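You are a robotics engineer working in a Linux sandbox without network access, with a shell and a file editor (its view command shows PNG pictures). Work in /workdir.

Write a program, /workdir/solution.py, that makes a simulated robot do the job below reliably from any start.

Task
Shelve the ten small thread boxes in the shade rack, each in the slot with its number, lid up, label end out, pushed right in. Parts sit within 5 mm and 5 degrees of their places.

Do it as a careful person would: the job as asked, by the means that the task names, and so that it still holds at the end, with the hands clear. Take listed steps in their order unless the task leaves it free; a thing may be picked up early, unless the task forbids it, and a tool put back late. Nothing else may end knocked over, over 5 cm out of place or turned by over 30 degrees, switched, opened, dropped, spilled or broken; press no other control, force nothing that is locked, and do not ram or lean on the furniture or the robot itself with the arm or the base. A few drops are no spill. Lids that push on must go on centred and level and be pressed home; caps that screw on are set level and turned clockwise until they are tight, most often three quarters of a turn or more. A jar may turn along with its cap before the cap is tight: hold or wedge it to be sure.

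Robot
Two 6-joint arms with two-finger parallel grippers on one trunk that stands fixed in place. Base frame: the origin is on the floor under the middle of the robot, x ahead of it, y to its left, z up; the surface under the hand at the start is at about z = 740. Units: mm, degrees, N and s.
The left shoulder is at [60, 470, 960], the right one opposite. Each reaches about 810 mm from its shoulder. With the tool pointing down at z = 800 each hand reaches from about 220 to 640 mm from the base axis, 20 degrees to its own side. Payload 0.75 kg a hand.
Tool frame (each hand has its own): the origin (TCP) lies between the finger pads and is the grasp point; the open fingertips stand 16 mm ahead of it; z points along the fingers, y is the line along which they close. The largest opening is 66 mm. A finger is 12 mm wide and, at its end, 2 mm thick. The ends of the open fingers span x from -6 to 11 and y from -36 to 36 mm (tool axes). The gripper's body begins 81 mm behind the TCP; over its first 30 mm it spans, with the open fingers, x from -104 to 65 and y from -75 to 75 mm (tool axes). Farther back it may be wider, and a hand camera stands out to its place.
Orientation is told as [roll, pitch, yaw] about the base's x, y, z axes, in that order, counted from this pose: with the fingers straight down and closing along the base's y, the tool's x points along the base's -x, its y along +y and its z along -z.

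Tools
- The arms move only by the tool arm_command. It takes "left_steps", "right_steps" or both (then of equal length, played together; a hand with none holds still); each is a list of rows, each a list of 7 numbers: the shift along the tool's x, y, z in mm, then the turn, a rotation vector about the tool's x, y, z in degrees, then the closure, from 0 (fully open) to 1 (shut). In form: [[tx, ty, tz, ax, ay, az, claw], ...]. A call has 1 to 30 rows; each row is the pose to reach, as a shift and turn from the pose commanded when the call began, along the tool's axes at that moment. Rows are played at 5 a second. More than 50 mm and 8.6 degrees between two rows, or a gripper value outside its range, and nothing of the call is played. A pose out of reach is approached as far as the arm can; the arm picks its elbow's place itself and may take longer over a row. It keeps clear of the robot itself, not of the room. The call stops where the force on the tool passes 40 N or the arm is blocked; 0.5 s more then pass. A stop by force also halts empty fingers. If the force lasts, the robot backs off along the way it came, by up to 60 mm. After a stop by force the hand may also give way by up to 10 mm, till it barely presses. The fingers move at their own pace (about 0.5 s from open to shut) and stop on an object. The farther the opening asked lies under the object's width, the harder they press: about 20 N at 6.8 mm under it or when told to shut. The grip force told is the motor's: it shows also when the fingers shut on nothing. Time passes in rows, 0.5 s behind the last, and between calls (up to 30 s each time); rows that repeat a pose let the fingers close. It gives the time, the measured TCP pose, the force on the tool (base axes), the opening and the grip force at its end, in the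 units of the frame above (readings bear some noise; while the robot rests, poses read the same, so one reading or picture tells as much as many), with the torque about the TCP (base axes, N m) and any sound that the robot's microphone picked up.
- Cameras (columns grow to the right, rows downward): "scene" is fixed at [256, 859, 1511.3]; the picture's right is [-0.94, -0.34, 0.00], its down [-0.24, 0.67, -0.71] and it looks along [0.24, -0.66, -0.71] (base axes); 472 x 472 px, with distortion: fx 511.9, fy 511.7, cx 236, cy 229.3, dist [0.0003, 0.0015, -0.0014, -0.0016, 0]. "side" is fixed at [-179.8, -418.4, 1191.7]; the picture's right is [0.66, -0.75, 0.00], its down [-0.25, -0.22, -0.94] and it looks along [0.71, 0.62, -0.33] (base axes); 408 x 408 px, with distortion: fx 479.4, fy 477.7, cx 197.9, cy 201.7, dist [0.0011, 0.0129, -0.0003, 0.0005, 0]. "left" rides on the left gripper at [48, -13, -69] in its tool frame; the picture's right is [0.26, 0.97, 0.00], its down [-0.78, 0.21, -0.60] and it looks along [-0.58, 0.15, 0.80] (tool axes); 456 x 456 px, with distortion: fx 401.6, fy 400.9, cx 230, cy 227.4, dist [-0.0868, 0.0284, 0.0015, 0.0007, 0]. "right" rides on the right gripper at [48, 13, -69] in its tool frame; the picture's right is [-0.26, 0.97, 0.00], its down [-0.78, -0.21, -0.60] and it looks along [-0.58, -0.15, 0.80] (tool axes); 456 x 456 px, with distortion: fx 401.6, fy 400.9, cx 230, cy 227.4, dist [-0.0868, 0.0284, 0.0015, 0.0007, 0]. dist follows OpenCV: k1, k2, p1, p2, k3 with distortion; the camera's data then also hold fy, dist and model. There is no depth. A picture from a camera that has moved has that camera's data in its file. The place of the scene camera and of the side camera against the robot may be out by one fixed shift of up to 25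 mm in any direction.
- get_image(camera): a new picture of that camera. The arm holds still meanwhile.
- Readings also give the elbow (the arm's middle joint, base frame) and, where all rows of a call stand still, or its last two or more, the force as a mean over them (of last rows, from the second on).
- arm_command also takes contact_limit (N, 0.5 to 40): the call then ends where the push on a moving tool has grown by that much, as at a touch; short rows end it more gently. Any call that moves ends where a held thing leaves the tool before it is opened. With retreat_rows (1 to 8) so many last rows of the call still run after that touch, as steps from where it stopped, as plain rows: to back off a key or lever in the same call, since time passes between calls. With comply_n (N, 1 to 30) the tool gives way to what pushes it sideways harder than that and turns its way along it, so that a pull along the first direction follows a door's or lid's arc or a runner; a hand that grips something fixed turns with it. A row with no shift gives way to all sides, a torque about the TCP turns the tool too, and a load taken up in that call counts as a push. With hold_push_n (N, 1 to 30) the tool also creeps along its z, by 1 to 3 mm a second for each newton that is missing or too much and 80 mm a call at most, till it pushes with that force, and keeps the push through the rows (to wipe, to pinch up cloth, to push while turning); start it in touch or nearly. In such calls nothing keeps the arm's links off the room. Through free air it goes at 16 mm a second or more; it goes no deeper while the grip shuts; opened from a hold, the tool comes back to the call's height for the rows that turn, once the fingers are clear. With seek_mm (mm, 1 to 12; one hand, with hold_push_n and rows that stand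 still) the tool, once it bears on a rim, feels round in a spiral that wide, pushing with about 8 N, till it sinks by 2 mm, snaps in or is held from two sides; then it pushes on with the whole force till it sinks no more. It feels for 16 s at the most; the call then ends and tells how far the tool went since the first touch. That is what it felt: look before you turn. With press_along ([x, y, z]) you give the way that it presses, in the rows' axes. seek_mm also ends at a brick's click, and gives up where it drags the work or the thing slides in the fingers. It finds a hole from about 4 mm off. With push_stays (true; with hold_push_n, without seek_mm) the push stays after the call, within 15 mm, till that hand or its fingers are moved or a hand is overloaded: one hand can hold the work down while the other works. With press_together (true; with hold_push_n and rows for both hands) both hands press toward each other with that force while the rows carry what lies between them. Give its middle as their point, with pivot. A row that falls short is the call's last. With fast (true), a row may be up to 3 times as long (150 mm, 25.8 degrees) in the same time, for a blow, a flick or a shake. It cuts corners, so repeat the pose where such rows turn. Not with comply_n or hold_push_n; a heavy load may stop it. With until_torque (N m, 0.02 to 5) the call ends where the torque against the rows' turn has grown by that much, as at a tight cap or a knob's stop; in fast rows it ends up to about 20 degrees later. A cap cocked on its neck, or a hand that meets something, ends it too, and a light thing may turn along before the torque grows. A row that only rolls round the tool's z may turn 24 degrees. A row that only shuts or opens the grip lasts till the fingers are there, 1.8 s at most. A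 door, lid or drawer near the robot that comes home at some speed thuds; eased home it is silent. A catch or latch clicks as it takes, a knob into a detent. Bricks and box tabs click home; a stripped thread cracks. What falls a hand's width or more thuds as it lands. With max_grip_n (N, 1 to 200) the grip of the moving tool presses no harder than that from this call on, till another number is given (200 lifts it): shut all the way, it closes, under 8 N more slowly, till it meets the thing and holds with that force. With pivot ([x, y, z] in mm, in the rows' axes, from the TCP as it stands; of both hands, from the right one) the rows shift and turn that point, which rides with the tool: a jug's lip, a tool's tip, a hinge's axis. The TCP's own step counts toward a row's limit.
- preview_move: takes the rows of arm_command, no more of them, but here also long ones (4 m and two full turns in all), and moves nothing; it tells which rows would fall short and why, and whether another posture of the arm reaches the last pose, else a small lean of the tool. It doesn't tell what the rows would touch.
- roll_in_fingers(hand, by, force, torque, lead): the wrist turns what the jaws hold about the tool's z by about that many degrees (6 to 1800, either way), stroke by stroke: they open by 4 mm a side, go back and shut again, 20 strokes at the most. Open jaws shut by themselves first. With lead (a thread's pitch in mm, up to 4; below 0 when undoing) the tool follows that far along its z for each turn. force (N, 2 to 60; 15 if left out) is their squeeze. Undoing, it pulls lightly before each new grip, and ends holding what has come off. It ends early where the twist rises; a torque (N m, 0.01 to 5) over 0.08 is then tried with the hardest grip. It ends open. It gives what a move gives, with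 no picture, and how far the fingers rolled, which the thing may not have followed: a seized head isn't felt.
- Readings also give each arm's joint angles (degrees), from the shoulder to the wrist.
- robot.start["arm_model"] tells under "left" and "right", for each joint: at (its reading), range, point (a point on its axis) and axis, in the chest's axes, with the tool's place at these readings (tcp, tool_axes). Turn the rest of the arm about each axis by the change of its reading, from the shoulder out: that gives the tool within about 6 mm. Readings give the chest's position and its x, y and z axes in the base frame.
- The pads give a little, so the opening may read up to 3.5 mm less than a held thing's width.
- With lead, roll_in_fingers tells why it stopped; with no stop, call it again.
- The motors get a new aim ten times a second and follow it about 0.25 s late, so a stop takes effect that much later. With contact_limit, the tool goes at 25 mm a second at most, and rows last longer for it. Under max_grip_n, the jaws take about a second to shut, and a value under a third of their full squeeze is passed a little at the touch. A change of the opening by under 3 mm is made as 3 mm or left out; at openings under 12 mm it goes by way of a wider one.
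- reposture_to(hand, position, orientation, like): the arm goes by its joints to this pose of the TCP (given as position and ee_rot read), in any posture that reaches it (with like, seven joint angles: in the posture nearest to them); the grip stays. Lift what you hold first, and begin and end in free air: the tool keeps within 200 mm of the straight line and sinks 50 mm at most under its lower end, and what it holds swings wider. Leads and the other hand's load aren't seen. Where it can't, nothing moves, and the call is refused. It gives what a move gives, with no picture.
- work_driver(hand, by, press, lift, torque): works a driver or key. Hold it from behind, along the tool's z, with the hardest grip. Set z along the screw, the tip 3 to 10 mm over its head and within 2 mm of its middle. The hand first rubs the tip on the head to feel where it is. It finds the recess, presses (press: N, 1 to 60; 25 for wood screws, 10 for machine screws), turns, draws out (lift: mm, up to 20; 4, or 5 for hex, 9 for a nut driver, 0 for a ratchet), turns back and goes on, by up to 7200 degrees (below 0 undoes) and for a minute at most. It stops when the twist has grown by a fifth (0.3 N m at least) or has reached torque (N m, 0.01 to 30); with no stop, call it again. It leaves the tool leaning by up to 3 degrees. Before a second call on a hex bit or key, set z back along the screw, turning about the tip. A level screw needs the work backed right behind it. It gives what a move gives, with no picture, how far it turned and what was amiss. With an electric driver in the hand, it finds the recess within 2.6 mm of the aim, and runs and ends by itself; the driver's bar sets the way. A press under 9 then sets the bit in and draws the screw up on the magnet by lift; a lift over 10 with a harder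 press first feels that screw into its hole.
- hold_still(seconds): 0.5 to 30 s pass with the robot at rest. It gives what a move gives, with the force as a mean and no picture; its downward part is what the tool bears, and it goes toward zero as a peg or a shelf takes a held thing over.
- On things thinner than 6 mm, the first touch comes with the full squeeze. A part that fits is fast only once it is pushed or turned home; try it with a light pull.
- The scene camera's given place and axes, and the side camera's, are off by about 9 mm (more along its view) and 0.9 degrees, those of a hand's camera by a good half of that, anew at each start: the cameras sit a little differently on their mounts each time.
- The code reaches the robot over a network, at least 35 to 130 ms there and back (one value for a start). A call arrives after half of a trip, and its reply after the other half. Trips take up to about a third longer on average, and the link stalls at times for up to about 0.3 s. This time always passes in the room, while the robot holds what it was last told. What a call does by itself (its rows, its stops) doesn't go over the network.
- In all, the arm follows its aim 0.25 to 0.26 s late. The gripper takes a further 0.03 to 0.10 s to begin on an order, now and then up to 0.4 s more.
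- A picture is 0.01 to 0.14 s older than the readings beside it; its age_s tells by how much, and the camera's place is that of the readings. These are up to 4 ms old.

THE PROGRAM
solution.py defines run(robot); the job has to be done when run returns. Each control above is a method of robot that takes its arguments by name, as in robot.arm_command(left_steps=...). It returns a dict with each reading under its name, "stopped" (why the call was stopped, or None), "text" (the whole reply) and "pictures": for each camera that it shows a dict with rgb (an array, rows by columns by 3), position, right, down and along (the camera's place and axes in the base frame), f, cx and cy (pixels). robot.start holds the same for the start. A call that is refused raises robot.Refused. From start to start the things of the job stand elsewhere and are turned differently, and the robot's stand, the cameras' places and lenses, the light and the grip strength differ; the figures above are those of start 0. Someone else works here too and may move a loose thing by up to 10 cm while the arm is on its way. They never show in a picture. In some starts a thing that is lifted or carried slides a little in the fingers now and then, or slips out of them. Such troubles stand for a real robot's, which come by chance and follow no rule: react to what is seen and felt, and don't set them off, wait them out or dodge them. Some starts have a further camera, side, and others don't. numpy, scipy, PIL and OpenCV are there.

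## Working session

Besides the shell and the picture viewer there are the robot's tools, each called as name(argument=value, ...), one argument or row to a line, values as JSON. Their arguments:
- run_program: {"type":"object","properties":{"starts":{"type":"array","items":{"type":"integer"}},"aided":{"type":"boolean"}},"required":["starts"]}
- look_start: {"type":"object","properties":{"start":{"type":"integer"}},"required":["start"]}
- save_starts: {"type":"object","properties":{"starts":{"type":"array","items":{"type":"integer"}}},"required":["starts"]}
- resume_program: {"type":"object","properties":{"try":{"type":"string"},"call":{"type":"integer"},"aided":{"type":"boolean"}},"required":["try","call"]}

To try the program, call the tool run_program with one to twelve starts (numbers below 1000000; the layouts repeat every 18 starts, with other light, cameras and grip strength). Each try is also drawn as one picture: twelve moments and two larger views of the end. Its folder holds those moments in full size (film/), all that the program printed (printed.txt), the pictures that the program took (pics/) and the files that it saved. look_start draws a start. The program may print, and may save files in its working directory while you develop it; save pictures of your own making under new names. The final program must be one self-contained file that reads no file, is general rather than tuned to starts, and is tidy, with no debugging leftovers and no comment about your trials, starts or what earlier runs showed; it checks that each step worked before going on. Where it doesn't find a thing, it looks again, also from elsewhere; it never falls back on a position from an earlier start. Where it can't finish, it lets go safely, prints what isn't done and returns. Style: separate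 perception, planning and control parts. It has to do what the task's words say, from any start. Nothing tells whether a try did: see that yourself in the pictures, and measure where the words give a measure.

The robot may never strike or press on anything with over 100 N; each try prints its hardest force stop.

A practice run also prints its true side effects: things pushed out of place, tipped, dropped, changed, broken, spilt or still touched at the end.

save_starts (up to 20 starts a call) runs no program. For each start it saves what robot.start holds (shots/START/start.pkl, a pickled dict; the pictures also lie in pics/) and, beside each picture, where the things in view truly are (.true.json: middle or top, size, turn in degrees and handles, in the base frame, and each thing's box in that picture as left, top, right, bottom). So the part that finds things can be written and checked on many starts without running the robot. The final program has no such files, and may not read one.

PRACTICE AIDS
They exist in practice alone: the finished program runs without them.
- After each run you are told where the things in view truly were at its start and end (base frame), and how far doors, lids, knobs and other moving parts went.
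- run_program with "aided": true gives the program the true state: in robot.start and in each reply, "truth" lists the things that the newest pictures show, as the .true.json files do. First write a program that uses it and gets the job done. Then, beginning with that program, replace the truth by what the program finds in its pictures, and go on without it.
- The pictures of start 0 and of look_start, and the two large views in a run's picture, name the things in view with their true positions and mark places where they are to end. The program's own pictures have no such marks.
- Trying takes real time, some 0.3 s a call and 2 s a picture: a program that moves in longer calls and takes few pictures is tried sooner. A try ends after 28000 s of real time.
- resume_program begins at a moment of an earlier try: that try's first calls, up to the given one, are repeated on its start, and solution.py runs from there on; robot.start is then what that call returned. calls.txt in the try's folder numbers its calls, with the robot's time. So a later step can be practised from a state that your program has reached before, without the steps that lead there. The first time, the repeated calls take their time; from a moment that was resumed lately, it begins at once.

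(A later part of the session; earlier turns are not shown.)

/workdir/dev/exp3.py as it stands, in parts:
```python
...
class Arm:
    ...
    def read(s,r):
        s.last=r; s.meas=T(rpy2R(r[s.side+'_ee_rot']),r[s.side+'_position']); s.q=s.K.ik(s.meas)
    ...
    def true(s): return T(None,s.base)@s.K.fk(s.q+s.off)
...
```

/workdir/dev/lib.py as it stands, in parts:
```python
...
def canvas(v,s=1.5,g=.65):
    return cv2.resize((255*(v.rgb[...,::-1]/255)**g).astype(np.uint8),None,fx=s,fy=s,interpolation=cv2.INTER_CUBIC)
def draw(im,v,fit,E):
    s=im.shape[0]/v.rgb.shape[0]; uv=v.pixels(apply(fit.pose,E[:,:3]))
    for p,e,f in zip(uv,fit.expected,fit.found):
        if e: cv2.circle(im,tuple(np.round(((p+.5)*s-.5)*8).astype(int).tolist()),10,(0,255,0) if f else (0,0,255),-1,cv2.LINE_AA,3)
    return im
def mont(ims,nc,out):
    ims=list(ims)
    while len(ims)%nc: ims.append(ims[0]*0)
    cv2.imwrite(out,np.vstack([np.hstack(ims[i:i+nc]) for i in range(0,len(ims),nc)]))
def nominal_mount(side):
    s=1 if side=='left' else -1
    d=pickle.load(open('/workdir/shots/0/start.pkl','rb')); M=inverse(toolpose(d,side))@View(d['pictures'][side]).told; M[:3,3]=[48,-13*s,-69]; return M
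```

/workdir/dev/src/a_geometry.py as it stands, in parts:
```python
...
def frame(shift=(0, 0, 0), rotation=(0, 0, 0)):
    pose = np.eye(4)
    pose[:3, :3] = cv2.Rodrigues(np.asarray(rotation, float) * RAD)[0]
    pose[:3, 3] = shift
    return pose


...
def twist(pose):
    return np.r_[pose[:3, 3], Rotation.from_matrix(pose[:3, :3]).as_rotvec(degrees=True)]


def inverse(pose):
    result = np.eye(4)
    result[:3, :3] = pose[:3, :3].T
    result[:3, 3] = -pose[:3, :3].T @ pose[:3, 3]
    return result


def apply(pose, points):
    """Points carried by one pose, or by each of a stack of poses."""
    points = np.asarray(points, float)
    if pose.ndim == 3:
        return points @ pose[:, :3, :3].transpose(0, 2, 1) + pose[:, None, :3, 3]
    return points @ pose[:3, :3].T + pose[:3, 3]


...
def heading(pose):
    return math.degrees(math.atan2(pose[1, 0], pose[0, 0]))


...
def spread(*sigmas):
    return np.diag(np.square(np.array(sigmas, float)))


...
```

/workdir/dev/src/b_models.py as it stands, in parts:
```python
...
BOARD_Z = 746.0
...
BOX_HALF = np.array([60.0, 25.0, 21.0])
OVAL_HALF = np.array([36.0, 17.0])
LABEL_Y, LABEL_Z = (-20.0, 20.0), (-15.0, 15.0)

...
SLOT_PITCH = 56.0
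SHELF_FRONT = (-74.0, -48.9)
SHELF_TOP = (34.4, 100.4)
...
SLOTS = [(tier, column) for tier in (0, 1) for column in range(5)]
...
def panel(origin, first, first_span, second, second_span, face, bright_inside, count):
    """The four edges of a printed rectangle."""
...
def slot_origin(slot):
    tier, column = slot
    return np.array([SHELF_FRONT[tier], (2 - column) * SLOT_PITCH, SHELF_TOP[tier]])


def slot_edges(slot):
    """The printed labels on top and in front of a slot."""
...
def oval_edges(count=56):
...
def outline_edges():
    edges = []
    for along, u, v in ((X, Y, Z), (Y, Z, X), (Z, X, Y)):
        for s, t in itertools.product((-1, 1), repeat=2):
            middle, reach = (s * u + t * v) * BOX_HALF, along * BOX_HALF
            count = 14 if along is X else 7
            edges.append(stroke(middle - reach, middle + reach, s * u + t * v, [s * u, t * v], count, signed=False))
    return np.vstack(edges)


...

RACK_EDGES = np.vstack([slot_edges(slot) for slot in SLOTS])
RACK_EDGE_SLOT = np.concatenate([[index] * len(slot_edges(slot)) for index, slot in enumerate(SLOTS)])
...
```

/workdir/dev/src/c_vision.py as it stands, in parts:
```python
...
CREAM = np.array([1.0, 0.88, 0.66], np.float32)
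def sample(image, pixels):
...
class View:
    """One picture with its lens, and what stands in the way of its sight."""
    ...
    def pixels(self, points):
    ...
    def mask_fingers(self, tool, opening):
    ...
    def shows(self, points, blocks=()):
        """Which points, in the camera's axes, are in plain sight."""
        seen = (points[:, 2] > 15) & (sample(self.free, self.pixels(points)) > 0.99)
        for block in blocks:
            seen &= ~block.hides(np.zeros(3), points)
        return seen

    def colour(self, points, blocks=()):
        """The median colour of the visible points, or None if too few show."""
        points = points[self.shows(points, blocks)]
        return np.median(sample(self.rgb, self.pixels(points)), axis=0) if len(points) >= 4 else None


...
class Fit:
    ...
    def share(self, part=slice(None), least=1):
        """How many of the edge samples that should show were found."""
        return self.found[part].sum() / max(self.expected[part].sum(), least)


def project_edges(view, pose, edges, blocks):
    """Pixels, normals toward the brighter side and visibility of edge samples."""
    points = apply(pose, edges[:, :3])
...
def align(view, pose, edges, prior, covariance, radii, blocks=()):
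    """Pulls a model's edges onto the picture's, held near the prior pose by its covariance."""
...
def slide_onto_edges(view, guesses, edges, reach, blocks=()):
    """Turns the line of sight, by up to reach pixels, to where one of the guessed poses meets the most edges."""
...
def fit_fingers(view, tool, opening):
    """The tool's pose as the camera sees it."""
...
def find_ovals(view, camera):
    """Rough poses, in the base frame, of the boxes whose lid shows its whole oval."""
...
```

View /workdir/v/a.png

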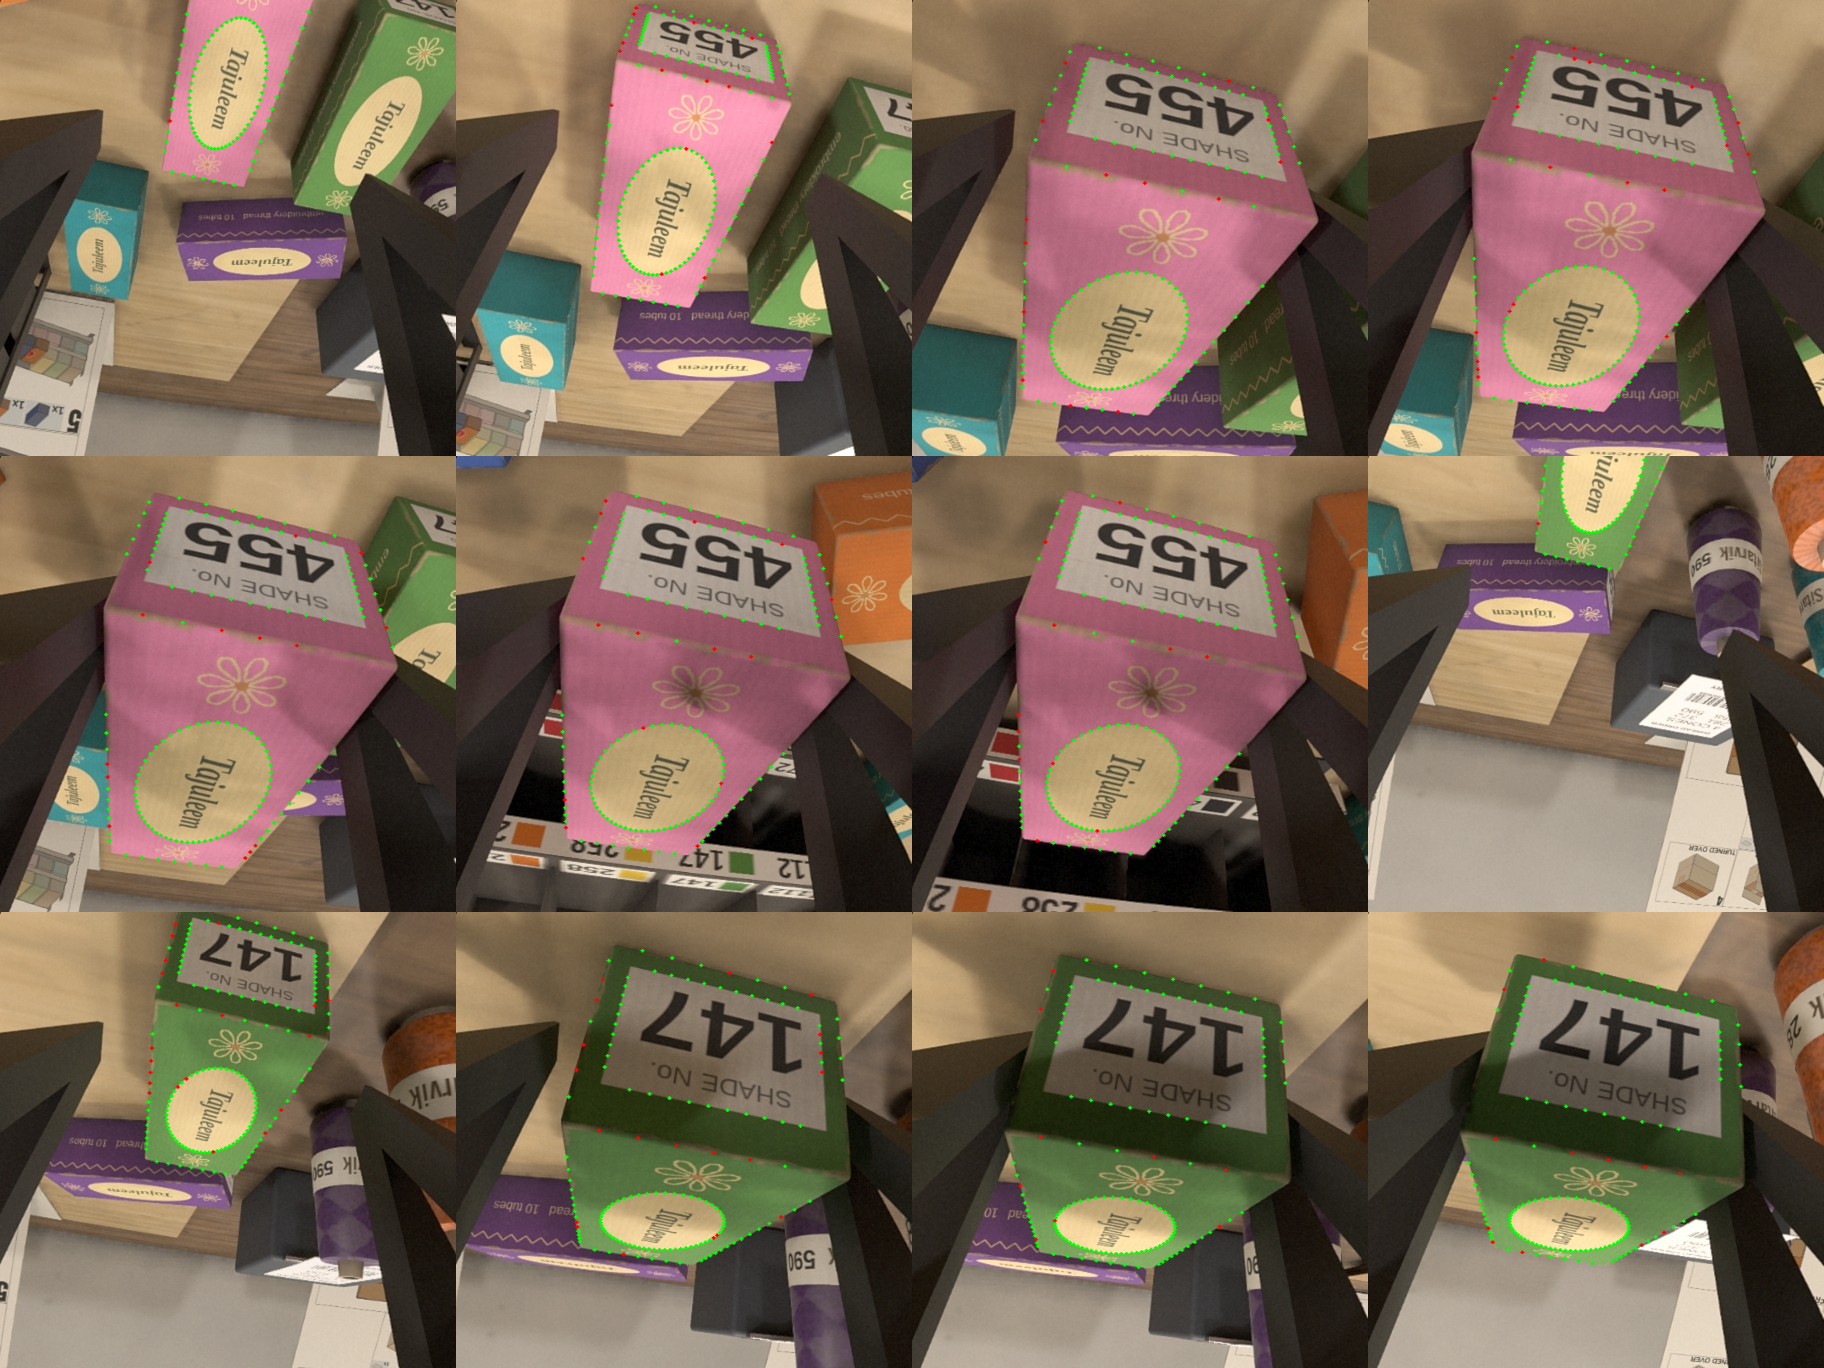

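```bash
cd /workdir; python - <<'E'
s=open('dev/src/b_models.py').read()
s=s.replace("OVAL_HALF = np.array([36.0, 17.0])","OVAL_HALF = np.array([36.2, 17.15])\nBEVELLED_HALF = np.array([59.9, 24.7, 20.85])")
s=s.replace("LABEL_Y, LABEL_Z = (-20.0, 20.0), (-15.0, 15.0)","LABEL_Y, LABEL_Z = (-20.25, 20.25), (-16.0, 12.4)")
s=s.replace("middle, reach = (s * u + t * v) * BOX_HALF, along * BOX_HALF","middle, reach = (s * u + t * v) * BEVELLED_HALF, along * BOX_HALF")
a=s.index('RACK_EDGES = ')
s=s[:a]+'''def grid(*axes):
    return np.array(list(itertools.product(*axes)), float)


RACK_EDGES = np.vstack([slot_edges(slot) for slot in SLOTS])
OVAL_EDGES = oval_edges()
LABEL_EDGES = panel(-BOX_HALF[0] * X, Y, LABEL_Y, Z, LABEL_Z, -X, True, 10)
BOX_EDGES = np.vstack([OVAL_EDGES, LABEL_EDGES, outline_edges()])
OVAL, LABEL = slice(0, len(OVAL_EDGES)), slice(len(OVAL_EDGES), len(OVAL_EDGES) + len(LABEL_EDGES))
PRINT, OUTLINE = slice(0, LABEL.stop), slice(LABEL.stop, None)
HALF_TURN = frame(rotation=(0, 0, 180))

'''
open('dev/src/b_models.py','w').write(s)
s=open('dev/src/c_vision.py').read()
s+='''def fit_rack(view, guess, covariance, reach, blocks=()):
    pose = slide_onto_edges(view, [guess], RACK_EDGES, reach, blocks) if reach > 3 else guess
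    return align(view, pose, RACK_EDGES, guess, covariance, (6, 4, 3, 2, 2), blocks)


def find_rack(view, camera):
    """Looks for the upper shelf's row of labels in a plan view and fits the rack to the best matches."""
    cell, corner = 2.0, camera[:2, 3] - 600
    points = np.c_[corner + grid(range(600), range(600)) * cell, np.full(360000, BOARD_Z + SHELF_TOP[1])]
    points = apply(inverse(camera), points)
    seen = view.shows(points).reshape(600, 600).astype(np.float32)
    plan = np.log(sample(view.rgb.min(2), view.pixels(points)) + 20).reshape(600, 600)
    plan = seen * (plan - cv2.blur(plan * seen, (25, 25)) / (cv2.blur(seen, (25, 25)) + 1e-3))
    middle = frame((SHELF_FRONT[1] + 13.25, 0, SHELF_TOP[1]))
    matches = []
    for yaw, scale in itertools.product(range(-36, 37, 4), (0.9, 0.95, 1.0, 1.05, 1.1)):
        x, y = (grid(range(-55, 56), range(-85, 86)) * cell / scale @ frame(rotation=(0, 0, yaw))[:2, :2]).T
        strip = (np.abs(x) < 14) & (np.abs(y) < 2.5 * SLOT_PITCH + 8)
        label = (np.abs(x) < 10) & (np.abs(y) < 2.5 * SLOT_PITCH) & (np.abs((y + 28) % SLOT_PITCH - 28) < 24)
        pattern = (label - strip * label.sum() / strip.sum()).reshape(111, 171).astype(np.float32)
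        scores = cv2.filter2D(plan, -1, pattern) / scale
        place = corner + cell * np.array(np.unravel_index(scores.argmax(), scores.shape))
        place = camera[:3, 3] + (np.r_[place, BOARD_Z + SHELF_TOP[1]] - camera[:3, 3]) / scale
        matches.append((scores.max(), inverse(camera) @ frame(place, (0, 0, yaw)) @ inverse(middle)))
    matches.sort(key=lambda match: -match[0])
    fits = []
    for _, match in matches[:3]:
        guesses = [match @ middle @ frame(rotation=(roll, pitch, 0)) @ inverse(middle)
                   for roll, pitch in itertools.product((-4, 0, 4), repeat=2)]
        pose = slide_onto_edges(view, guesses, RACK_EDGES, 8)
        fits.append(align(view, pose, RACK_EDGES, pose, spread(20, 20, 20, 5, 5, 5), (8, 6, 4, 3, 2)))
    best = max(fits, key=Fit.merit).pose
    shifted = [fit_rack(view, best @ frame(Y * SLOT_PITCH * step), spread(20, 20, 20, 5, 5, 5), 0)
               for step in range(-2, 3)]
    return max(shifted, key=Fit.merit)


def tint(view, pose, coloured, neutral, blocks):
    """A print's colour against the pale print beside it, as logarithms; light and camera cancel."""
    colours = [view.colour(apply(pose, points), blocks) for points in (coloured, neutral)]
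    return None if colours[0] is None or colours[1] is None else np.log((colours[0] + 8) / (colours[1] + 8))


def swatch_tint(view, rack, slot, blocks=()):
    coloured = grid((10, 13, 16), (11, 14, 17), (0,))
    neutral = np.vstack([grid((9, 13, 17), (4.5,), (0,)), grid((13,), (-21.5,), (0,))])
    return tint(view, rack @ frame(slot_origin(slot)), coloured, neutral, blocks)


def lid_tint(view, pose, blocks=()):
    coloured = grid((-32, -27, -22, 22, 27, 32), (-19.5, -17.5, 17.5, 19.5), BOX_HALF[2:])
    neutral = np.vstack([grid((-16, -8, 0, 8, 16), (-11.5, 11.5), BOX_HALF[2:]), grid((-30, 30), (0,), BOX_HALF[2:])])
    return tint(view, pose, coloured, neutral, blocks)


def lettering_bias(view, pose, blocks=()):
    """Above zero if the name's tall letters lie toward the label end, as they do on a box."""
    points = grid(np.arange(-24, 24.1, 0.75), np.arange(-8.5, 8.6, 0.5), BOX_HALF[2:])
    if not view.shows(apply(pose, points), blocks).all():
        return 0.0
    shade = sample(view.rgb[..., 0], view.pixels(apply(pose, points))).reshape(65, 35)
    ink = np.clip(0.93 - shade / (np.quantile(shade, 0.85, axis=1)[:, None] + 1), 0, None).ravel()
    weight = ink * np.clip(np.abs(points[:, 1]) - 2.5, 0, 3)
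    return float(-(weight * np.sign(points[:, 0])).sum() / (weight.sum() + 5))


'''
s=s.replace('''        return self.found[part].sum() / max(self.expected[part].sum(), least)
''','''        return self.found[part].sum() / max(self.expected[part].sum(), least)

    def merit(self):
        return 2 * int(self.found.sum()) - int(self.expected.sum())
''')
open('dev/src/c_vision.py','w').write(s)
E
cat > dev/t6.py <<'E'
import sys; sys.path.insert(0,'dev')
import lib; from lib import *
import time
ims=[]; SW=[]; BX=[]
for s in range(18):
  for side in ('left','right'):
    d=pickle.load(open(f'shots/{s}/start.pkl','rb')); v=View(d['pictures'][side]); mt=nominal_mount(side)
    f=fit_fingers(v,inverse(mt),66); v.mask_fingers(f.pose,66)
    TT=json.load(open(f'shots/{s}/pics/000_{side}.true.json'))['things']; T=[x for x in TT if x['name'][:5]=='small']
    t=time.time(); r=find_rack(v,v.told); t=time.time()-t; c=[x['centre'] for x in TT if x['name']=='shade rack']
    w=v.told@r.pose; o=[]
    if r.share()>.5 and r.found.sum()>100:
        for k,sl in enumerate(SLOTS):
            x=swatch_tint(v,r.pose,sl)
            if x is not None: SW.append((s,k,x))
    for p in find_ovals(v,v.told):
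        c0=inverse(v.told)@p; fit=align(v,c0,OVAL_EDGES,c0,spread(8,8,15,4,4,4),(4,3,2)); W=v.told@fit.pose
        e=min(T,key=lambda x:np.linalg.norm(W[:3,3]-x['centre'])); sg=np.sign(math.cos(RAD*(heading(W)-e['yaw']-90)))
        o.append('%.2f'%(sg*lettering_bias(v,fit.pose))); x=lid_tint(v,fit.pose)
        if x is not None: BX.append((s,side,x))
    print(s,side,'fing %.2f'%f.share(),'rack %.2f %d %.1fs'%(r.share(),r.found.sum(),t),(w[:2,3]-c[0][:2]).round() if c else None,*o)
pickle.dump((SW,BX),open('v/tints.pkl','wb'))
M=np.array([np.median([x for s,k,x in SW if k==j],axis=0) for j in range(10)]); print(np.c_[M,[np.std([x for s,k,x in SW if k==j],axis=0) for j in range(10)]])
for s,side,x in BX[:25]:
    y=x+np.log(CREAM); D=y-M; D=np.linalg.norm(D-.5*D.mean(1,keepdims=True),axis=1); k=D.argmin(); print(s,side,k,x,x-M[k],np.sort(D)[:2])
E
time python dev/t6.py
```

```text
0 left fing 0.88 rack 0.84 448 1.9s [-6. -6.] 0.38 0.39
0 right fing 0.99 rack 0.07 16 1.8s [ 281. -667.] 0.48 0.42
1 left fing 0.78 rack 0.81 426 1.8s [  6. -12.] 0.40 0.40 0.46
1 right fing 0.85 rack 0.13 21 1.8s [ 275. -787.] 0.37 0.46 0.39 -0.00
2 left fing 0.79 rack 0.86 440 1.8s [-10.  16.] -0.00
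2 right fing 0.95 rack 0.18 17 1.7s [-303. -279.] 0.42 0.38 0.16 0.42
3 left fing 0.92 rack 0.28 108 1.9s [-13. 110.] 0.42 0.00
3 right fing 0.89 rack 0.12 18 1.8s [-288. -222.] 0.48 0.38 0.17 0.43
4 left fing 0.92 rack 0.89 442 1.8s [4. 3.] 0.43 0.45
4 right fing 0.94 rack 0.19 15 1.8s [  28. -775.] 0.43 0.51
5 left fing 0.74 rack 0.87 360 1.9s [-23. -13.] 0.43 0.20 0.44
5 right fing 0.97 rack 0.07 27 2.0s [ 183. -564.] 0.45
6 left fing 0.86 rack 0.89 458 2.1s [-2. 32.] 0.44 0.42
6 right fing 0.92 rack 0.06 7 2.0s [  24. -775.] 0.40 0.46
7 left fing 0.75 rack 0.86 527 2.0s None 0.44 0.34 0.32
7 right fing 0.92 rack 0.10 28 2.0s None 0.00
8 left fing 0.69 rack 0.77 358 2.0s [ -8. -16.]
8 right fing 0.95 rack 0.09 30 2.1s [ 340. -710.] 0.44 0.42 0.45
9 left fing 0.92 rack 0.90 464 2.0s [9. 1.] 0.42 0.44 0.46
9 right fing 0.98 rack 0.14 39 2.1s [  91. -250.] 0.44 0.45 0.41
10 left fing 0.82 rack 0.88 536 2.1s [-21. -26.] 0.43 0.25
10 right fing 0.92 rack 0.00 0 1.9s [-303. -228.] 0.47 0.49 -0.00 0.47
11 left fing 0.76 rack 0.87 514 2.1s [ -5. -17.]
11 right fing 0.91 rack 0.11 30 2.1s [  30. -596.] 0.38 0.47 0.44
12 left fing 0.93 rack 0.68 414 2.1s [ 1. -4.] 0.39
12 right fing 0.86 rack 0.10 35 2.1s [   5. -238.] 0.44 0.52 0.02 0.46
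13 left fing 0.95 rack 0.90 548 2.1s [  9. -21.] -0.00 0.46
13 right fing 0.93 rack 0.12 12 1.9s [ 101. -789.] 0.49 0.45
14 left fing 0.76 rack 0.76 348 2.0s [-7.  4.] 0.39 0.39 0.44
14 right fing 0.83 rack 0.20 21 1.9s [-286. -261.] 0.41 0.43 0.41 0.46
15 left fing 0.73 rack 0.94 477 2.0s [-2. 13.]
15 right fing 0.96 rack 0.12 28 2.0s [ 195. -650.] 0.44
16 left fing 0.89 rack 0.83 484 2.0s [ 33. -12.] 0.43 0.38
16 right fing 0.97 rack 0.11 68 2.0s [ 228. -562.] 0.34 0.44 0.48
17 left fing 0.88 rack 0.80 429 2.0s [-8.  4.] 0.39
17 right fing 0.95 rack 0.10 18 2.0s [ 218. -634.] 0.49 0.47 0.47
[[-0.98 -0.31 -0.24  0.06  0.02  0.02]
 [-1.29 -1.29 -1.24  0.04  0.04  0.05]
 [ 0.   -0.52 -0.21  0.02  0.03  0.03]
 [-0.26 -1.28 -1.24  0.03  0.05  0.05]
 [-0.69 -1.08 -0.4   0.02  0.03  0.02]
 [-0.65 -0.93 -1.12  0.03  0.04  0.03]
 [-1.01 -0.58 -1.15  0.03  0.03  0.03]
 [-0.05 -0.2  -1.23  0.03  0.03  0.06]
 [-0.14 -0.71 -1.53  0.03  0.04  0.06]
 [-1.26 -0.88 -0.23  0.04  0.04  0.04]]
0 left 8 [-0.05 -0.53 -0.97] [0.09 0.18 0.57] [0.11 0.37]
0 left 9 [-1.17 -0.75  0.13] [0.09 0.12 0.36] [0.1  0.45]
0 right 1 [-1.25 -1.15 -0.81] [0.04 0.14 0.43] [0.03 0.46]
0 right 3 [-0.25 -1.12 -0.79] [0.01 0.17 0.45] [0.03 0.52]
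1 left 9 [-1.18 -0.76  0.11] [0.08 0.11 0.33] [0.11 0.45]
1 left 7 [ 0.04 -0.01 -0.76] [0.09 0.19 0.47] [0.07 0.42]
1 left 5 [-0.59 -0.79 -0.71] [0.06 0.14 0.4 ] [0.05 0.5 ]
1 right 1 [-1.27 -1.17 -0.82] [0.03 0.12 0.41] [0.03 0.47]
1 right 3 [-0.24 -1.13 -0.8 ] [0.02 0.16 0.44] [0.02 0.53]
1 right 5 [-0.6  -0.79 -0.71] [0.05 0.14 0.4 ] [0.05 0.5 ]
1 right 7 [ 0.05 -0.01 -0.73] [0.1  0.2  0.49] [0.07 0.43]
2 left 8 [-0.05 -0.53 -0.96] [0.09 0.18 0.57] [0.11 0.37]
2 right 1 [-1.27 -1.16 -0.83] [0.03 0.13 0.41] [0.03 0.47]
2 right 3 [-0.25 -1.13 -0.8 ] [0.01 0.16 0.44] [0.02 0.52]
2 right 7 [ 0.04 -0.02 -0.76] [0.09 0.18 0.46] [0.06 0.42]
2 right 5 [-0.6  -0.78 -0.7 ] [0.06 0.15 0.41] [0.05 0.51]
3 left 9 [-1.1  -0.73  0.14] [0.15 0.15 0.36] [0.15 0.43]
3 left 8 [-0.   -0.54 -0.98] [0.14 0.17 0.56] [0.12 0.4 ]
3 right 1 [-1.26 -1.16 -0.84] [0.03 0.13 0.4 ] [0.03 0.46]
3 right 3 [-0.23 -1.1  -0.77] [0.03 0.18 0.47] [0.04 0.52]
3 right 7 [-0.01 -0.08 -0.83] [0.04 0.12 0.4 ] [0.04 0.38]
3 right 5 [-0.61 -0.79 -0.7 ] [0.05 0.14 0.42] [0.04 0.51]
4 left 9 [-1.15 -0.73  0.13] [0.1  0.14 0.36] [0.11 0.43]
4 left 8 [-0.03 -0.5  -0.96] [0.11 0.22 0.58] [0.12 0.35]
4 right 1 [-1.25 -1.16 -0.83] [0.04 0.13 0.41] [0.04 0.46]
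real	1m20.256s
user	1m22.597s
sys	0m0.710s
```

```bash
cd /workdir; python - <<'E'
s=open('dev/src/c_vision.py').read()
a=s.index('    fits = []\n    for _, match in matches[:3]'); b=s.index('def tint(')
s=s[:a]+'''    fits = []
    for (_, match), step in itertools.product(matches[:3], range(-2, 3)):
        guesses = [match @ middle @ frame(Y * SLOT_PITCH * step, (roll, pitch, 0)) @ inverse(middle)
                   for roll, pitch in itertools.product((-4, 0, 4), repeat=2)]
        pose = slide_onto_edges(view, guesses, RACK_EDGES[::2], 8)
        fits.append(align(view, pose, RACK_EDGES, pose, spread(20, 20, 20, 5, 5, 5), (12, 8, 6, 4, 3, 2)))
    best = max(fits, key=Fit.merit)
    return best if best.share(least=350) > 0.6 else None


'''+s[b:]
open('dev/src/c_vision.py','w').write(s)
E
cat > dev/t6.py <<'E'
import sys; sys.path.insert(0,'dev')
import lib; from lib import *
import time
ims=[]
for s in (3,12,8,14,0,1,2,5):
    side='left'
    d=pickle.load(open(f'shots/{s}/start.pkl','rb')); v=View(d['pictures'][side]); mt=nominal_mount(side)
    f=fit_fingers(v,inverse(mt),66); v.mask_fingers(f.pose,66)
    t=time.time(); r=find_rack(v,v.told); t=time.time()-t
    if r is None: print(s,None); ims.append(canvas(v,1)); continue
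    print(s,r.share(),t,twist(v.told@r.pose)); ims.append(draw(canvas(v,1),v,r,RACK_EDGES))
mont(ims[:4],4,'v/a.png')
E
time python dev/t6.py
```

```text
3 None
12 0.6868852459016394 2.5941367149353027 [585.   136.06 746.63   1.08  -1.25  -1.92]
8 0.7751605995717344 2.4614038467407227 [525.9   67.75 736.67  -2.2    1.58   0.04]
14 0.7516339869281046 2.4855329990386963 [576.52 194.24 748.13  -0.01   0.04   2.62]
0 0.8302238805970149 2.465686559677124 [577.62 183.65 739.09  -1.96   0.02   1.82]
1 0.7882797731568998 2.554443359375 [590.2  278.5  753.21   0.46  -1.59  -1.56]
2 0.8571428571428571 2.5226876735687256 [574.24 205.82 742.13   1.32   1.17   2.93]
5 0.8861985472154964 2.4518611431121826 [511.49 226.96 738.09  -1.13   1.19   0.45]
real	0m23.189s
user	0m22.858s
sys	0m0.335s
```

View /workdir/v/a.png

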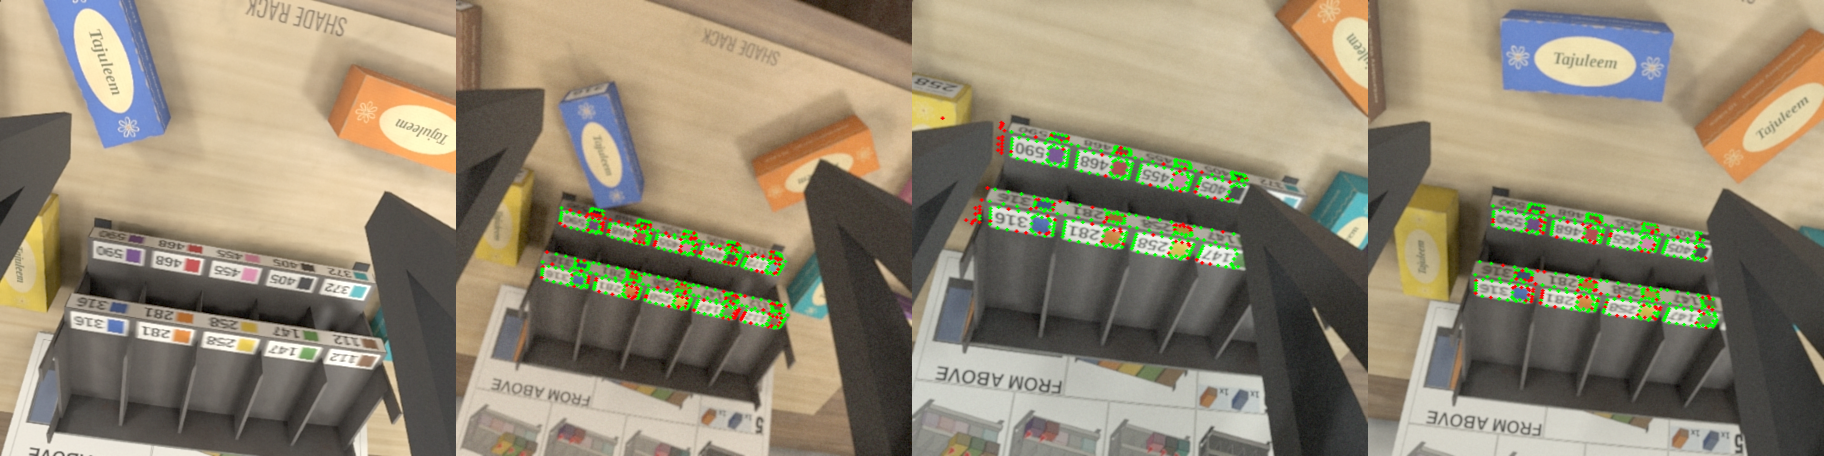

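```bash
cd /workdir; cat > dev/t6.py <<'E'
import sys; sys.path.insert(0,'dev')
import lib; from lib import *
src=open('dev/src/c_vision.py').read(); a=src.index('def find_rack'); b=src.index('def tint(')
exec(src[a:b].replace("    fits = []\n","    fits = []\n    for m in matches[:12]: print(m[0],twist(camera@m[1]))\n    cv2.imwrite('v/a.png',plan*100+128)\n"),lib.__dict__)
d=pickle.load(open(f'shots/3/start.pkl','rb')); v=View(d['pictures']['left']); mt=nominal_mount('left')
f=fit_fingers(v,inverse(mt),66); v.mask_fingers(f.pose,66); lib.find_rack(v,v.told)
print([x for x in json.load(open(f'shots/3/pics/000_left.true.json'))['things'] if x['name']=='shade rack'])
E
python dev/t6.py
```

```text
231.80118 [624.51 237.35 757.56   0.     0.     0.  ]
229.89674 [624.42 239.84 757.56  -0.    -0.     4.  ]
198.6484 [612.56 236.4  768.07   0.     0.     0.  ]
192.18219 [612.47 237.07 768.07  -0.    -0.     4.  ]
186.86842 [637.56 240.89 746.    -0.    -0.     4.  ]
176.29243 [637.65 238.4  746.     0.     0.     0.  ]
173.92163 [588.93 239.94 733.22  -0.    -0.     4.  ]
161.37422 [652.18 231.14 733.22   0.     0.     0.  ]
156.90016 [666.09 269.73 719.02   0.     0.     0.  ]
152.64198 [601.56 245.55 719.02  -0.    -0.     4.  ]
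134.18985 [623.12 176.89 768.07  -0.    -0.    -8.  ]
127.20483 [627.02 235.73 768.07   0.    -0.    -4.  ]
[{'name': 'shade rack', 'centre': [634.0, 240.0, 821.0], 'size': [289.0, 148.0, 150.0], 'yaw': -90.0, 'tilt': 0, 'foot_top_z': [746.0, 896.0], 'box': [36, 217, 405, 461]}][ WARN:0@2.640] global loadsave.cpp:1063 imwrite_ Unsupported depth image for selected encoder is fallbacked to CV_8U.
```

```bash
cd /workdir; cat > dev/t6.py <<'E'
import sys; sys.path.insert(0,'dev')
import lib; from lib import *
src=open('dev/src/c_vision.py').read(); a=src.index('def find_rack'); b=src.index('def tint(')
exec(src[a:b].replace("    best = max(fits","    return fits\n    best = max(fits"),lib.__dict__)
d=pickle.load(open(f'shots/3/start.pkl','rb')); v=View(d['pictures']['left']); mt=nominal_mount('left')
f=fit_fingers(v,inverse(mt),66); v.mask_fingers(f.pose,66); F=lib.find_rack(v,v.told)
for f in F: print(f.share(),f.merit(),twist(v.told@f.pose))
mont([draw(canvas(v,2),v,F[i],RACK_EDGES)[380:,:] for i in (2,7)],2,'v/a.png')
E
python dev/t6.py
```

```text
0.17965367965367965 -296 [643.15 124.5  757.49   1.11  -4.14   0.17]
0.1815068493150685 -372 [638.68 180.87 755.39   0.72   0.02   1.36]
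0.2540983606557377 -300 [633.96 242.4  767.42   0.54  -6.24   2.66]
0.2727272727272727 -230 [631.19 298.34 768.03   0.61  -6.27   2.64]
0.3089005235602094 -146 [620.58 352.56 764.43  -0.07   0.93   2.32]
0.20434782608695654 -272 [632.27 123.71 758.59   0.18   2.32   2.49]
0.20683760683760682 -343 [633.1  185.12 753.23   2.96   3.18   5.05]
0.25901639344262295 -294 [626.09 243.78 763.18   1.19   0.97   3.43]
0.2698412698412698 -232 [622.96 298.17 763.96   0.68   1.1    2.92]
0.29842931937172773 -154 [620.22 353.59 765.02   0.51   0.89   2.79]
0.2087912087912088 -265 [630.52 122.29 766.9   -0.16  -0.57   2.21]
0.229020979020979 -310 [626.75 175.67 768.44  -1.64  -0.61   0.49]
0.2081967213114754 -356 [626.05 231.86 777.14  -4.38  -5.94  -0.82]
0.2638888888888889 -238 [622.9  298.06 764.25   0.63   1.     2.87]
0.31413612565445026 -142 [620.57 352.02 765.16  -0.11   0.63   2.21]
```

View /workdir/v/a.png

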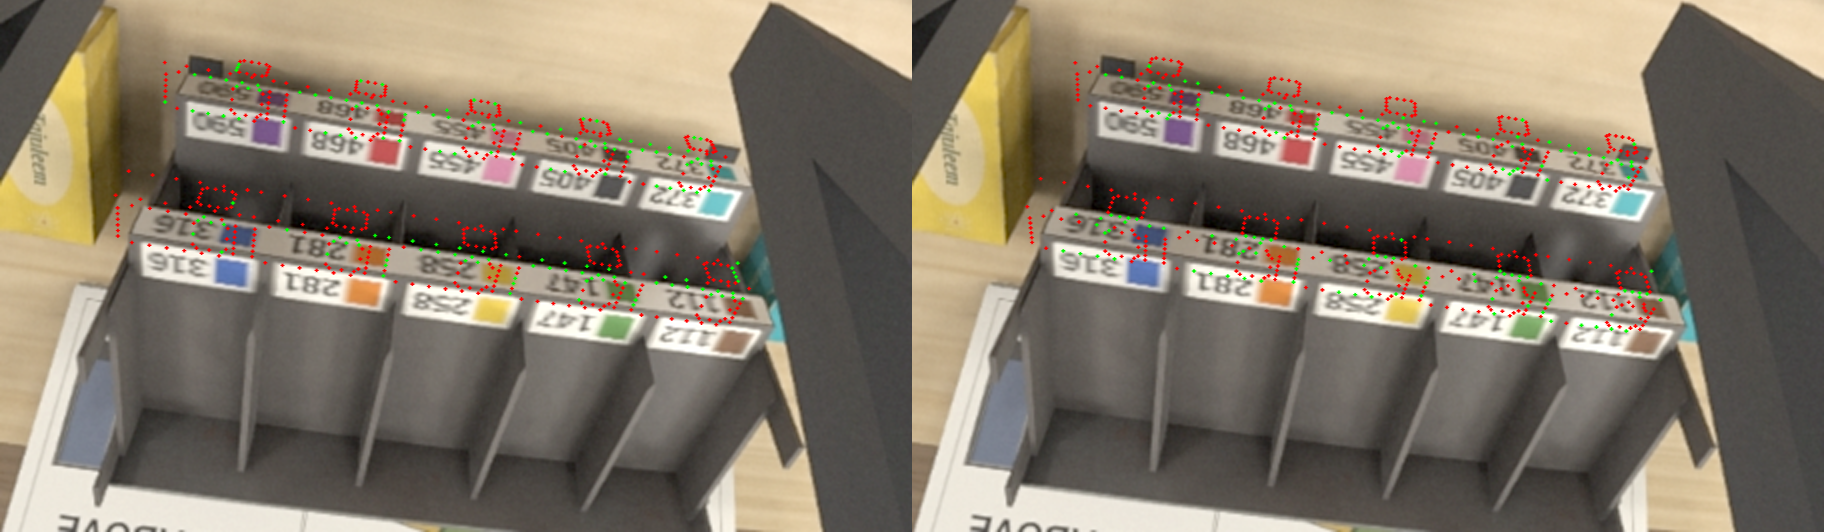

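```bash
cd /workdir; python - <<'E'
s=open('dev/src/c_vision.py').read()
a=s.index('    matches.sort('); b=s.index('def tint(')
s=s[:a]+'''    match = max(matches, key=lambda match: match[0])[1]
    guesses = [frame(Z * depth) @ match @ middle @ frame(rotation=(roll, pitch, yaw)) @ inverse(middle)
               for depth, roll, pitch, yaw in itertools.product((-12, 0, 12), (-4, 0, 4), (-4, 0, 4), (-2, 0, 2))]
    pose = slide_onto_edges(view, guesses, RACK_EDGES[::2], 28)
    leeway = spread(20, 20, 20, 5, 5, 5)
    pose = align(view, pose, RACK_EDGES, pose, leeway, (10, 8, 6, 4, 3)).pose
    fits = [fit_rack(view, pose @ frame(Y * SLOT_PITCH * step), leeway, 0) for step in range(-3, 4)]
    fits.sort(key=Fit.merit, reverse=True)
    if fits[0].share(least=300) < 0.55:
        return None, False
    return fits[0], fits[0].merit() > fits[1].merit() + 40 and fits[0].expected.mean() > 0.85


'''+s[b:]
s=s.replace('''    """Looks for the upper shelf's row of labels in a plan view and fits the rack to the best matches."""''','''    """Looks for the upper row of labels in a plan view. Gives the fit, and whether it is sure to the slot."""''')
open('dev/src/c_vision.py','w').write(s)
E
cat > dev/t6.py <<'E'
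import sys; sys.path.insert(0,'dev')
import lib; from lib import *
import time
for s in range(18):
    side='left'
    d=pickle.load(open(f'shots/{s}/start.pkl','rb')); v=View(d['pictures'][side]); mt=nominal_mount(side)
    f=fit_fingers(v,inverse(mt),66); v.mask_fingers(f.pose,66)
    t=time.time(); r,sure=find_rack(v,v.told); t=time.time()-t
    if r is None: print(s,None); continue
    print(s,sure,'%.2f %.2f'%(r.share(),r.expected.mean()),twist(v.told@r.pose))
E
time python dev/t6.py; python - <<'E'
import pickle,json,glob,numpy as np
for s in range(18):
    T={}
    for f in glob.glob(f'/workdir/shots/{s}/pics/*.true.json'):
        for x in json.load(open(f))['things']: T[(x['name'],tuple(x['centre']))]=x
    d=pickle.load(open(f'/workdir/shots/{s}/start.pkl','rb'))
    print(s,[x['centre'][:2] for x in T.values() if x['name']=='shade rack'],sum(x['name'][:5]=='small' for x in T.values()),np.round(d['left_position']),np.round(d['right_position']))
print(sorted(set(x['name'] for x in T.values())))
E
```

```text
0 True 0.82 0.88 [577.61 183.6  739.06  -1.99   0.04   1.8 ]
1 True 0.82 0.87 [590.25 278.54 753.04   0.47  -1.56  -1.56]
2 False 0.86 0.84 [574.26 205.84 742.06   1.33   1.18   2.95]
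3 True 0.84 1.00 [641.31 255.7  772.61   1.4   -3.42   3.43]
4 False 0.89 0.81 [588.47 292.99 752.92   0.7   -1.5    1.14]
5 None
6 False 0.89 0.85 [582.07 272.02 755.42   0.83  -1.09   5.36]
7 True 0.87 1.00 [566.82 194.43 741.07   0.32   2.23  -0.22]
8 None
9 False 0.89 0.84 [593.28 291.23 750.88   2.07  -0.62  -1.77]
10 True 0.90 1.00 [562.59 214.32 741.67  -1.34   2.33  -2.46]
11 True 0.87 0.97 [578.99 172.55 748.78  -2.54   0.68  -1.95]
12 None
13 True 0.89 1.00 [593.21 218.66 753.29  -1.26  -1.3   -1.81]
14 False 0.75 0.75 [576.51 194.29 748.19   0.03   0.03   2.66]
15 False 0.95 0.83 [531.94 252.67 750.38   2.59   0.08  -2.12]
16 True 0.83 0.96 [566.88 227.94 752.74   0.76  -4.8   -2.88]
17 True 0.79 0.88 [576.19 194.15 745.09   1.43   0.53  -1.09]
0 [[584.0, 190.0]] 10 [ 335.  116. 1052.] [ 331. -127. 1054.]
1 [[584.0, 290.0]] 10 [ 301.  187. 1097.] [ 280.  -77. 1092.]
2 [[584.0, 190.0]] 10 [ 324.  144. 1056.] [ 262. -126. 1079.]
3 [[634.0, 240.0]] 10 [ 373.  189. 1020.] [ 278.  -82. 1051.]
4 [[584.0, 290.0]] 10 [ 362.  208. 1042.] [ 275.  -93. 1090.]
5 [[534.0, 240.0]] 10 [ 267.  115. 1080.] [ 336. -111. 1019.]
6 [[584.0, 240.0]] 10 [ 315.  163. 1094.] [ 268. -111. 1064.]
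7 [] 10 [ 261.  126. 1103.] [ 365. -203. 1019.]
8 [[534.0, 140.0]] 10 [ 348.   70. 1019.] [ 303. -184. 1130.]
9 [[584.0, 290.0]] 10 [ 303.  184. 1096.] [ 342.  -91. 1019.]
10 [[584.0, 240.0]] 10 [ 261.  128. 1085.] [ 277.  -86. 1058.]
11 [[584.0, 190.0]] 10 [ 341.   95. 1019.] [ 313. -165. 1095.]
12 [[584.0, 140.0]] 10 [ 278.   81. 1081.] [ 320. -152. 1020.]
13 [[584.0, 240.0]] 10 [ 310.  171. 1113.] [ 324. -141. 1020.]
14 [[584.0, 190.0]] 10 [ 338.  108. 1020.] [ 269. -109. 1072.]
15 [[534.0, 240.0]] 10 [ 364.  207. 1020.] [ 342.  -90. 1019.]
16 [[534.0, 240.0]] 10 [ 314.  163. 1106.] [ 280.  -75. 1059.]
17 [[584.0, 190.0]] 10 [ 338.  106. 1020.] [ 332. -123. 1019.]
['new drive wheel', 'shade rack', 'shade rack board', 'small thread box']
real	0m46.814s
user	0m47.582s
sys	0m0.414s
```

```bash
cd /workdir; cat > dev/t7.py <<'E'
import sys; sys.path.insert(0,'dev')
import lib; from lib import *
src=open('dev/src/c_vision.py').read(); a=src.index('def find_rack'); b=src.index('def tint(')
exec(src[a:b].replace("    match = max(","    for m in sorted(matches,key=lambda m:-m[0])[:6]: print(m[0],twist(camera@m[1]))\n    match = max(").replace("    leeway =","    print('slid',twist(camera@pose))\n    leeway =").replace("    if fits[0].share","    print([(f.merit(),twist(camera@f.pose)) for f in fits[:2]])\n    if fits[0].share"),lib.__dict__)
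for s in (5,8,12):
    d=pickle.load(open(f'shots/{s}/start.pkl','rb')); v=View(d['pictures']['left']); mt=nominal_mount('left')
    f=fit_fingers(v,inverse(mt),66); v.mask_fingers(f.pose,66); lib.find_rack(v,v.told)
E
python dev/t7.py
```

```text
159.56516 [462.66 155.03 712.63   0.     0.     0.  ]
151.56693 [451.55 202.75 730.19   0.     0.     0.  ]
145.67137 [497.26 219.8  760.3    0.     0.     0.  ]
142.0878 [486.1  208.97 773.3    0.     0.     0.  ]
132.13475 [509.55 213.7  746.     0.     0.     0.  ]
128.56134 [464.8  155.3  712.63   0.     0.     4.  ]
slid [461.4  161.54 702.07  -2.75   4.03  -1.28]
[(-12, array([484.23, 225.38, 672.27,  -1.15,   1.61,   0.4 ])), (-20, array([483.06, 280.14, 672.16,  -1.49,   1.68,   0.16]))]
143.2691 [451.53  75.25 768.     0.     0.     4.  ]
143.093 [512.39  58.3  757.52   0.     0.     0.  ]
141.29057 [477.47 109.73 719.11   0.     0.     0.  ]
139.27666 [457.07  76.03 757.52   0.     0.     4.  ]
137.71509 [504.34 114.58 768.     0.     0.     0.  ]
135.76129 [531.04 113.24 733.26   0.     0.     0.  ]
slid [467.51  70.43 761.87  -0.72  -4.34   1.66]
[(-156, array([ 468.6 , -107.64,  775.71,   -5.81,   -7.59,   -2.02])), (-218, array([475.61, 221.98, 759.85,  -7.54,  -9.77,  -1.65]))]
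201.13708 [519.99 122.76 729.98  -0.     0.    -4.  ]
195.39531 [583.36 131.91 746.    -0.     0.    -4.  ]
194.60718 [485.54 140.46 773.67  -0.     0.    -4.  ]
192.36745 [534.03 123.69 712.18  -0.     0.    -4.  ]
175.3498 [568.32 126.87 760.5   -0.     0.    -4.  ]
148.39389 [534.12 126.18 712.18   0.     0.     0.  ]
slid [520.69 114.77 719.21  -4.04   3.94  -6.17]
[(-124, array([556.93, 295.95, 686.36,  -1.83,   1.49,  -3.76])), (-156, array([558.26, 244.01, 683.9 ,  -0.99,   0.8 ,  -3.37]))]
```

```bash
cd /workdir; python - <<'E'
s=open('dev/src/c_vision.py').read()
a=s.index('    match = max(matches'); b=s.index('    pose = slide_onto_edges(view, guesses, RACK_EDGES[::2]')
s=s[:a]+'''    matches.sort(key=lambda match: -match[0])
    guesses = [match @ middle @ frame(rotation=turn) @ inverse(middle)
               for _, match in matches[:12] for turn in grid((-4, 0, 4), (-4, 0, 4), (-1.5, 1.5))]
'''+s[b:]
s=s.replace("    for yaw, scale in itertools.product(range(-36, 37, 4), (0.9, 0.95, 1.0, 1.05, 1.1)):","    scales = 1 + np.arange(-24, 25, 8) / (camera[2, 3] - BOARD_Z - SHELF_TOP[1])\n    for yaw, scale in itertools.product(range(-32, 33, 4), scales):")
open('dev/src/c_vision.py','w').write(s)
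E
time python dev/t6.py
```

```text
0 True 0.83 0.88 [577.63 183.58 739.04  -2.     0.04   1.79]
1 True 0.82 0.87 [590.22 278.53 753.15   0.5   -1.59  -1.54]
2 False 0.86 0.84 [574.26 205.78 742.06   1.3    1.18   2.92]
3 True 0.84 1.00 [641.3  255.69 772.59   1.4   -3.41   3.43]
4 False 0.91 0.81 [588.47 292.99 752.96   0.71  -1.51   1.14]
5 False 0.87 0.68 [511.5  226.91 738.1   -1.17   1.17   0.43]
6 False 0.87 0.85 [582.03 272.03 755.48   0.85  -1.1    5.38]
7 True 0.87 1.00 [566.86 194.43 741.1    0.32   2.21  -0.21]
8 False 0.84 0.76 [525.84 123.75 734.52  -2.17   1.58   0.06]
9 False 0.90 0.84 [593.27 291.2  750.87   2.05  -0.62  -1.79]
10 True 0.88 1.00 [562.58 214.3  741.71  -1.35   2.33  -2.47]
11 True 0.86 0.97 [578.96 172.53 748.86  -2.54   0.67  -1.94]
12 True 0.68 1.00 [585.11 136.05 746.59   1.08  -1.29  -1.93]
13 True 0.90 1.00 [593.21 218.7  753.23  -1.23  -1.27  -1.79]
14 False 0.77 0.75 [576.52 194.21 748.26  -0.02  -0.01   2.61]
15 False 0.95 0.83 [531.93 252.67 750.39   2.59   0.08  -2.12]
16 True 0.83 0.96 [566.89 227.98 752.66   0.79  -4.77  -2.86]
17 True 0.81 0.87 [576.22 194.19 745.13   1.45   0.49  -1.06]
real	1m3.151s
user	1m3.557s
sys	0m0.508s
```

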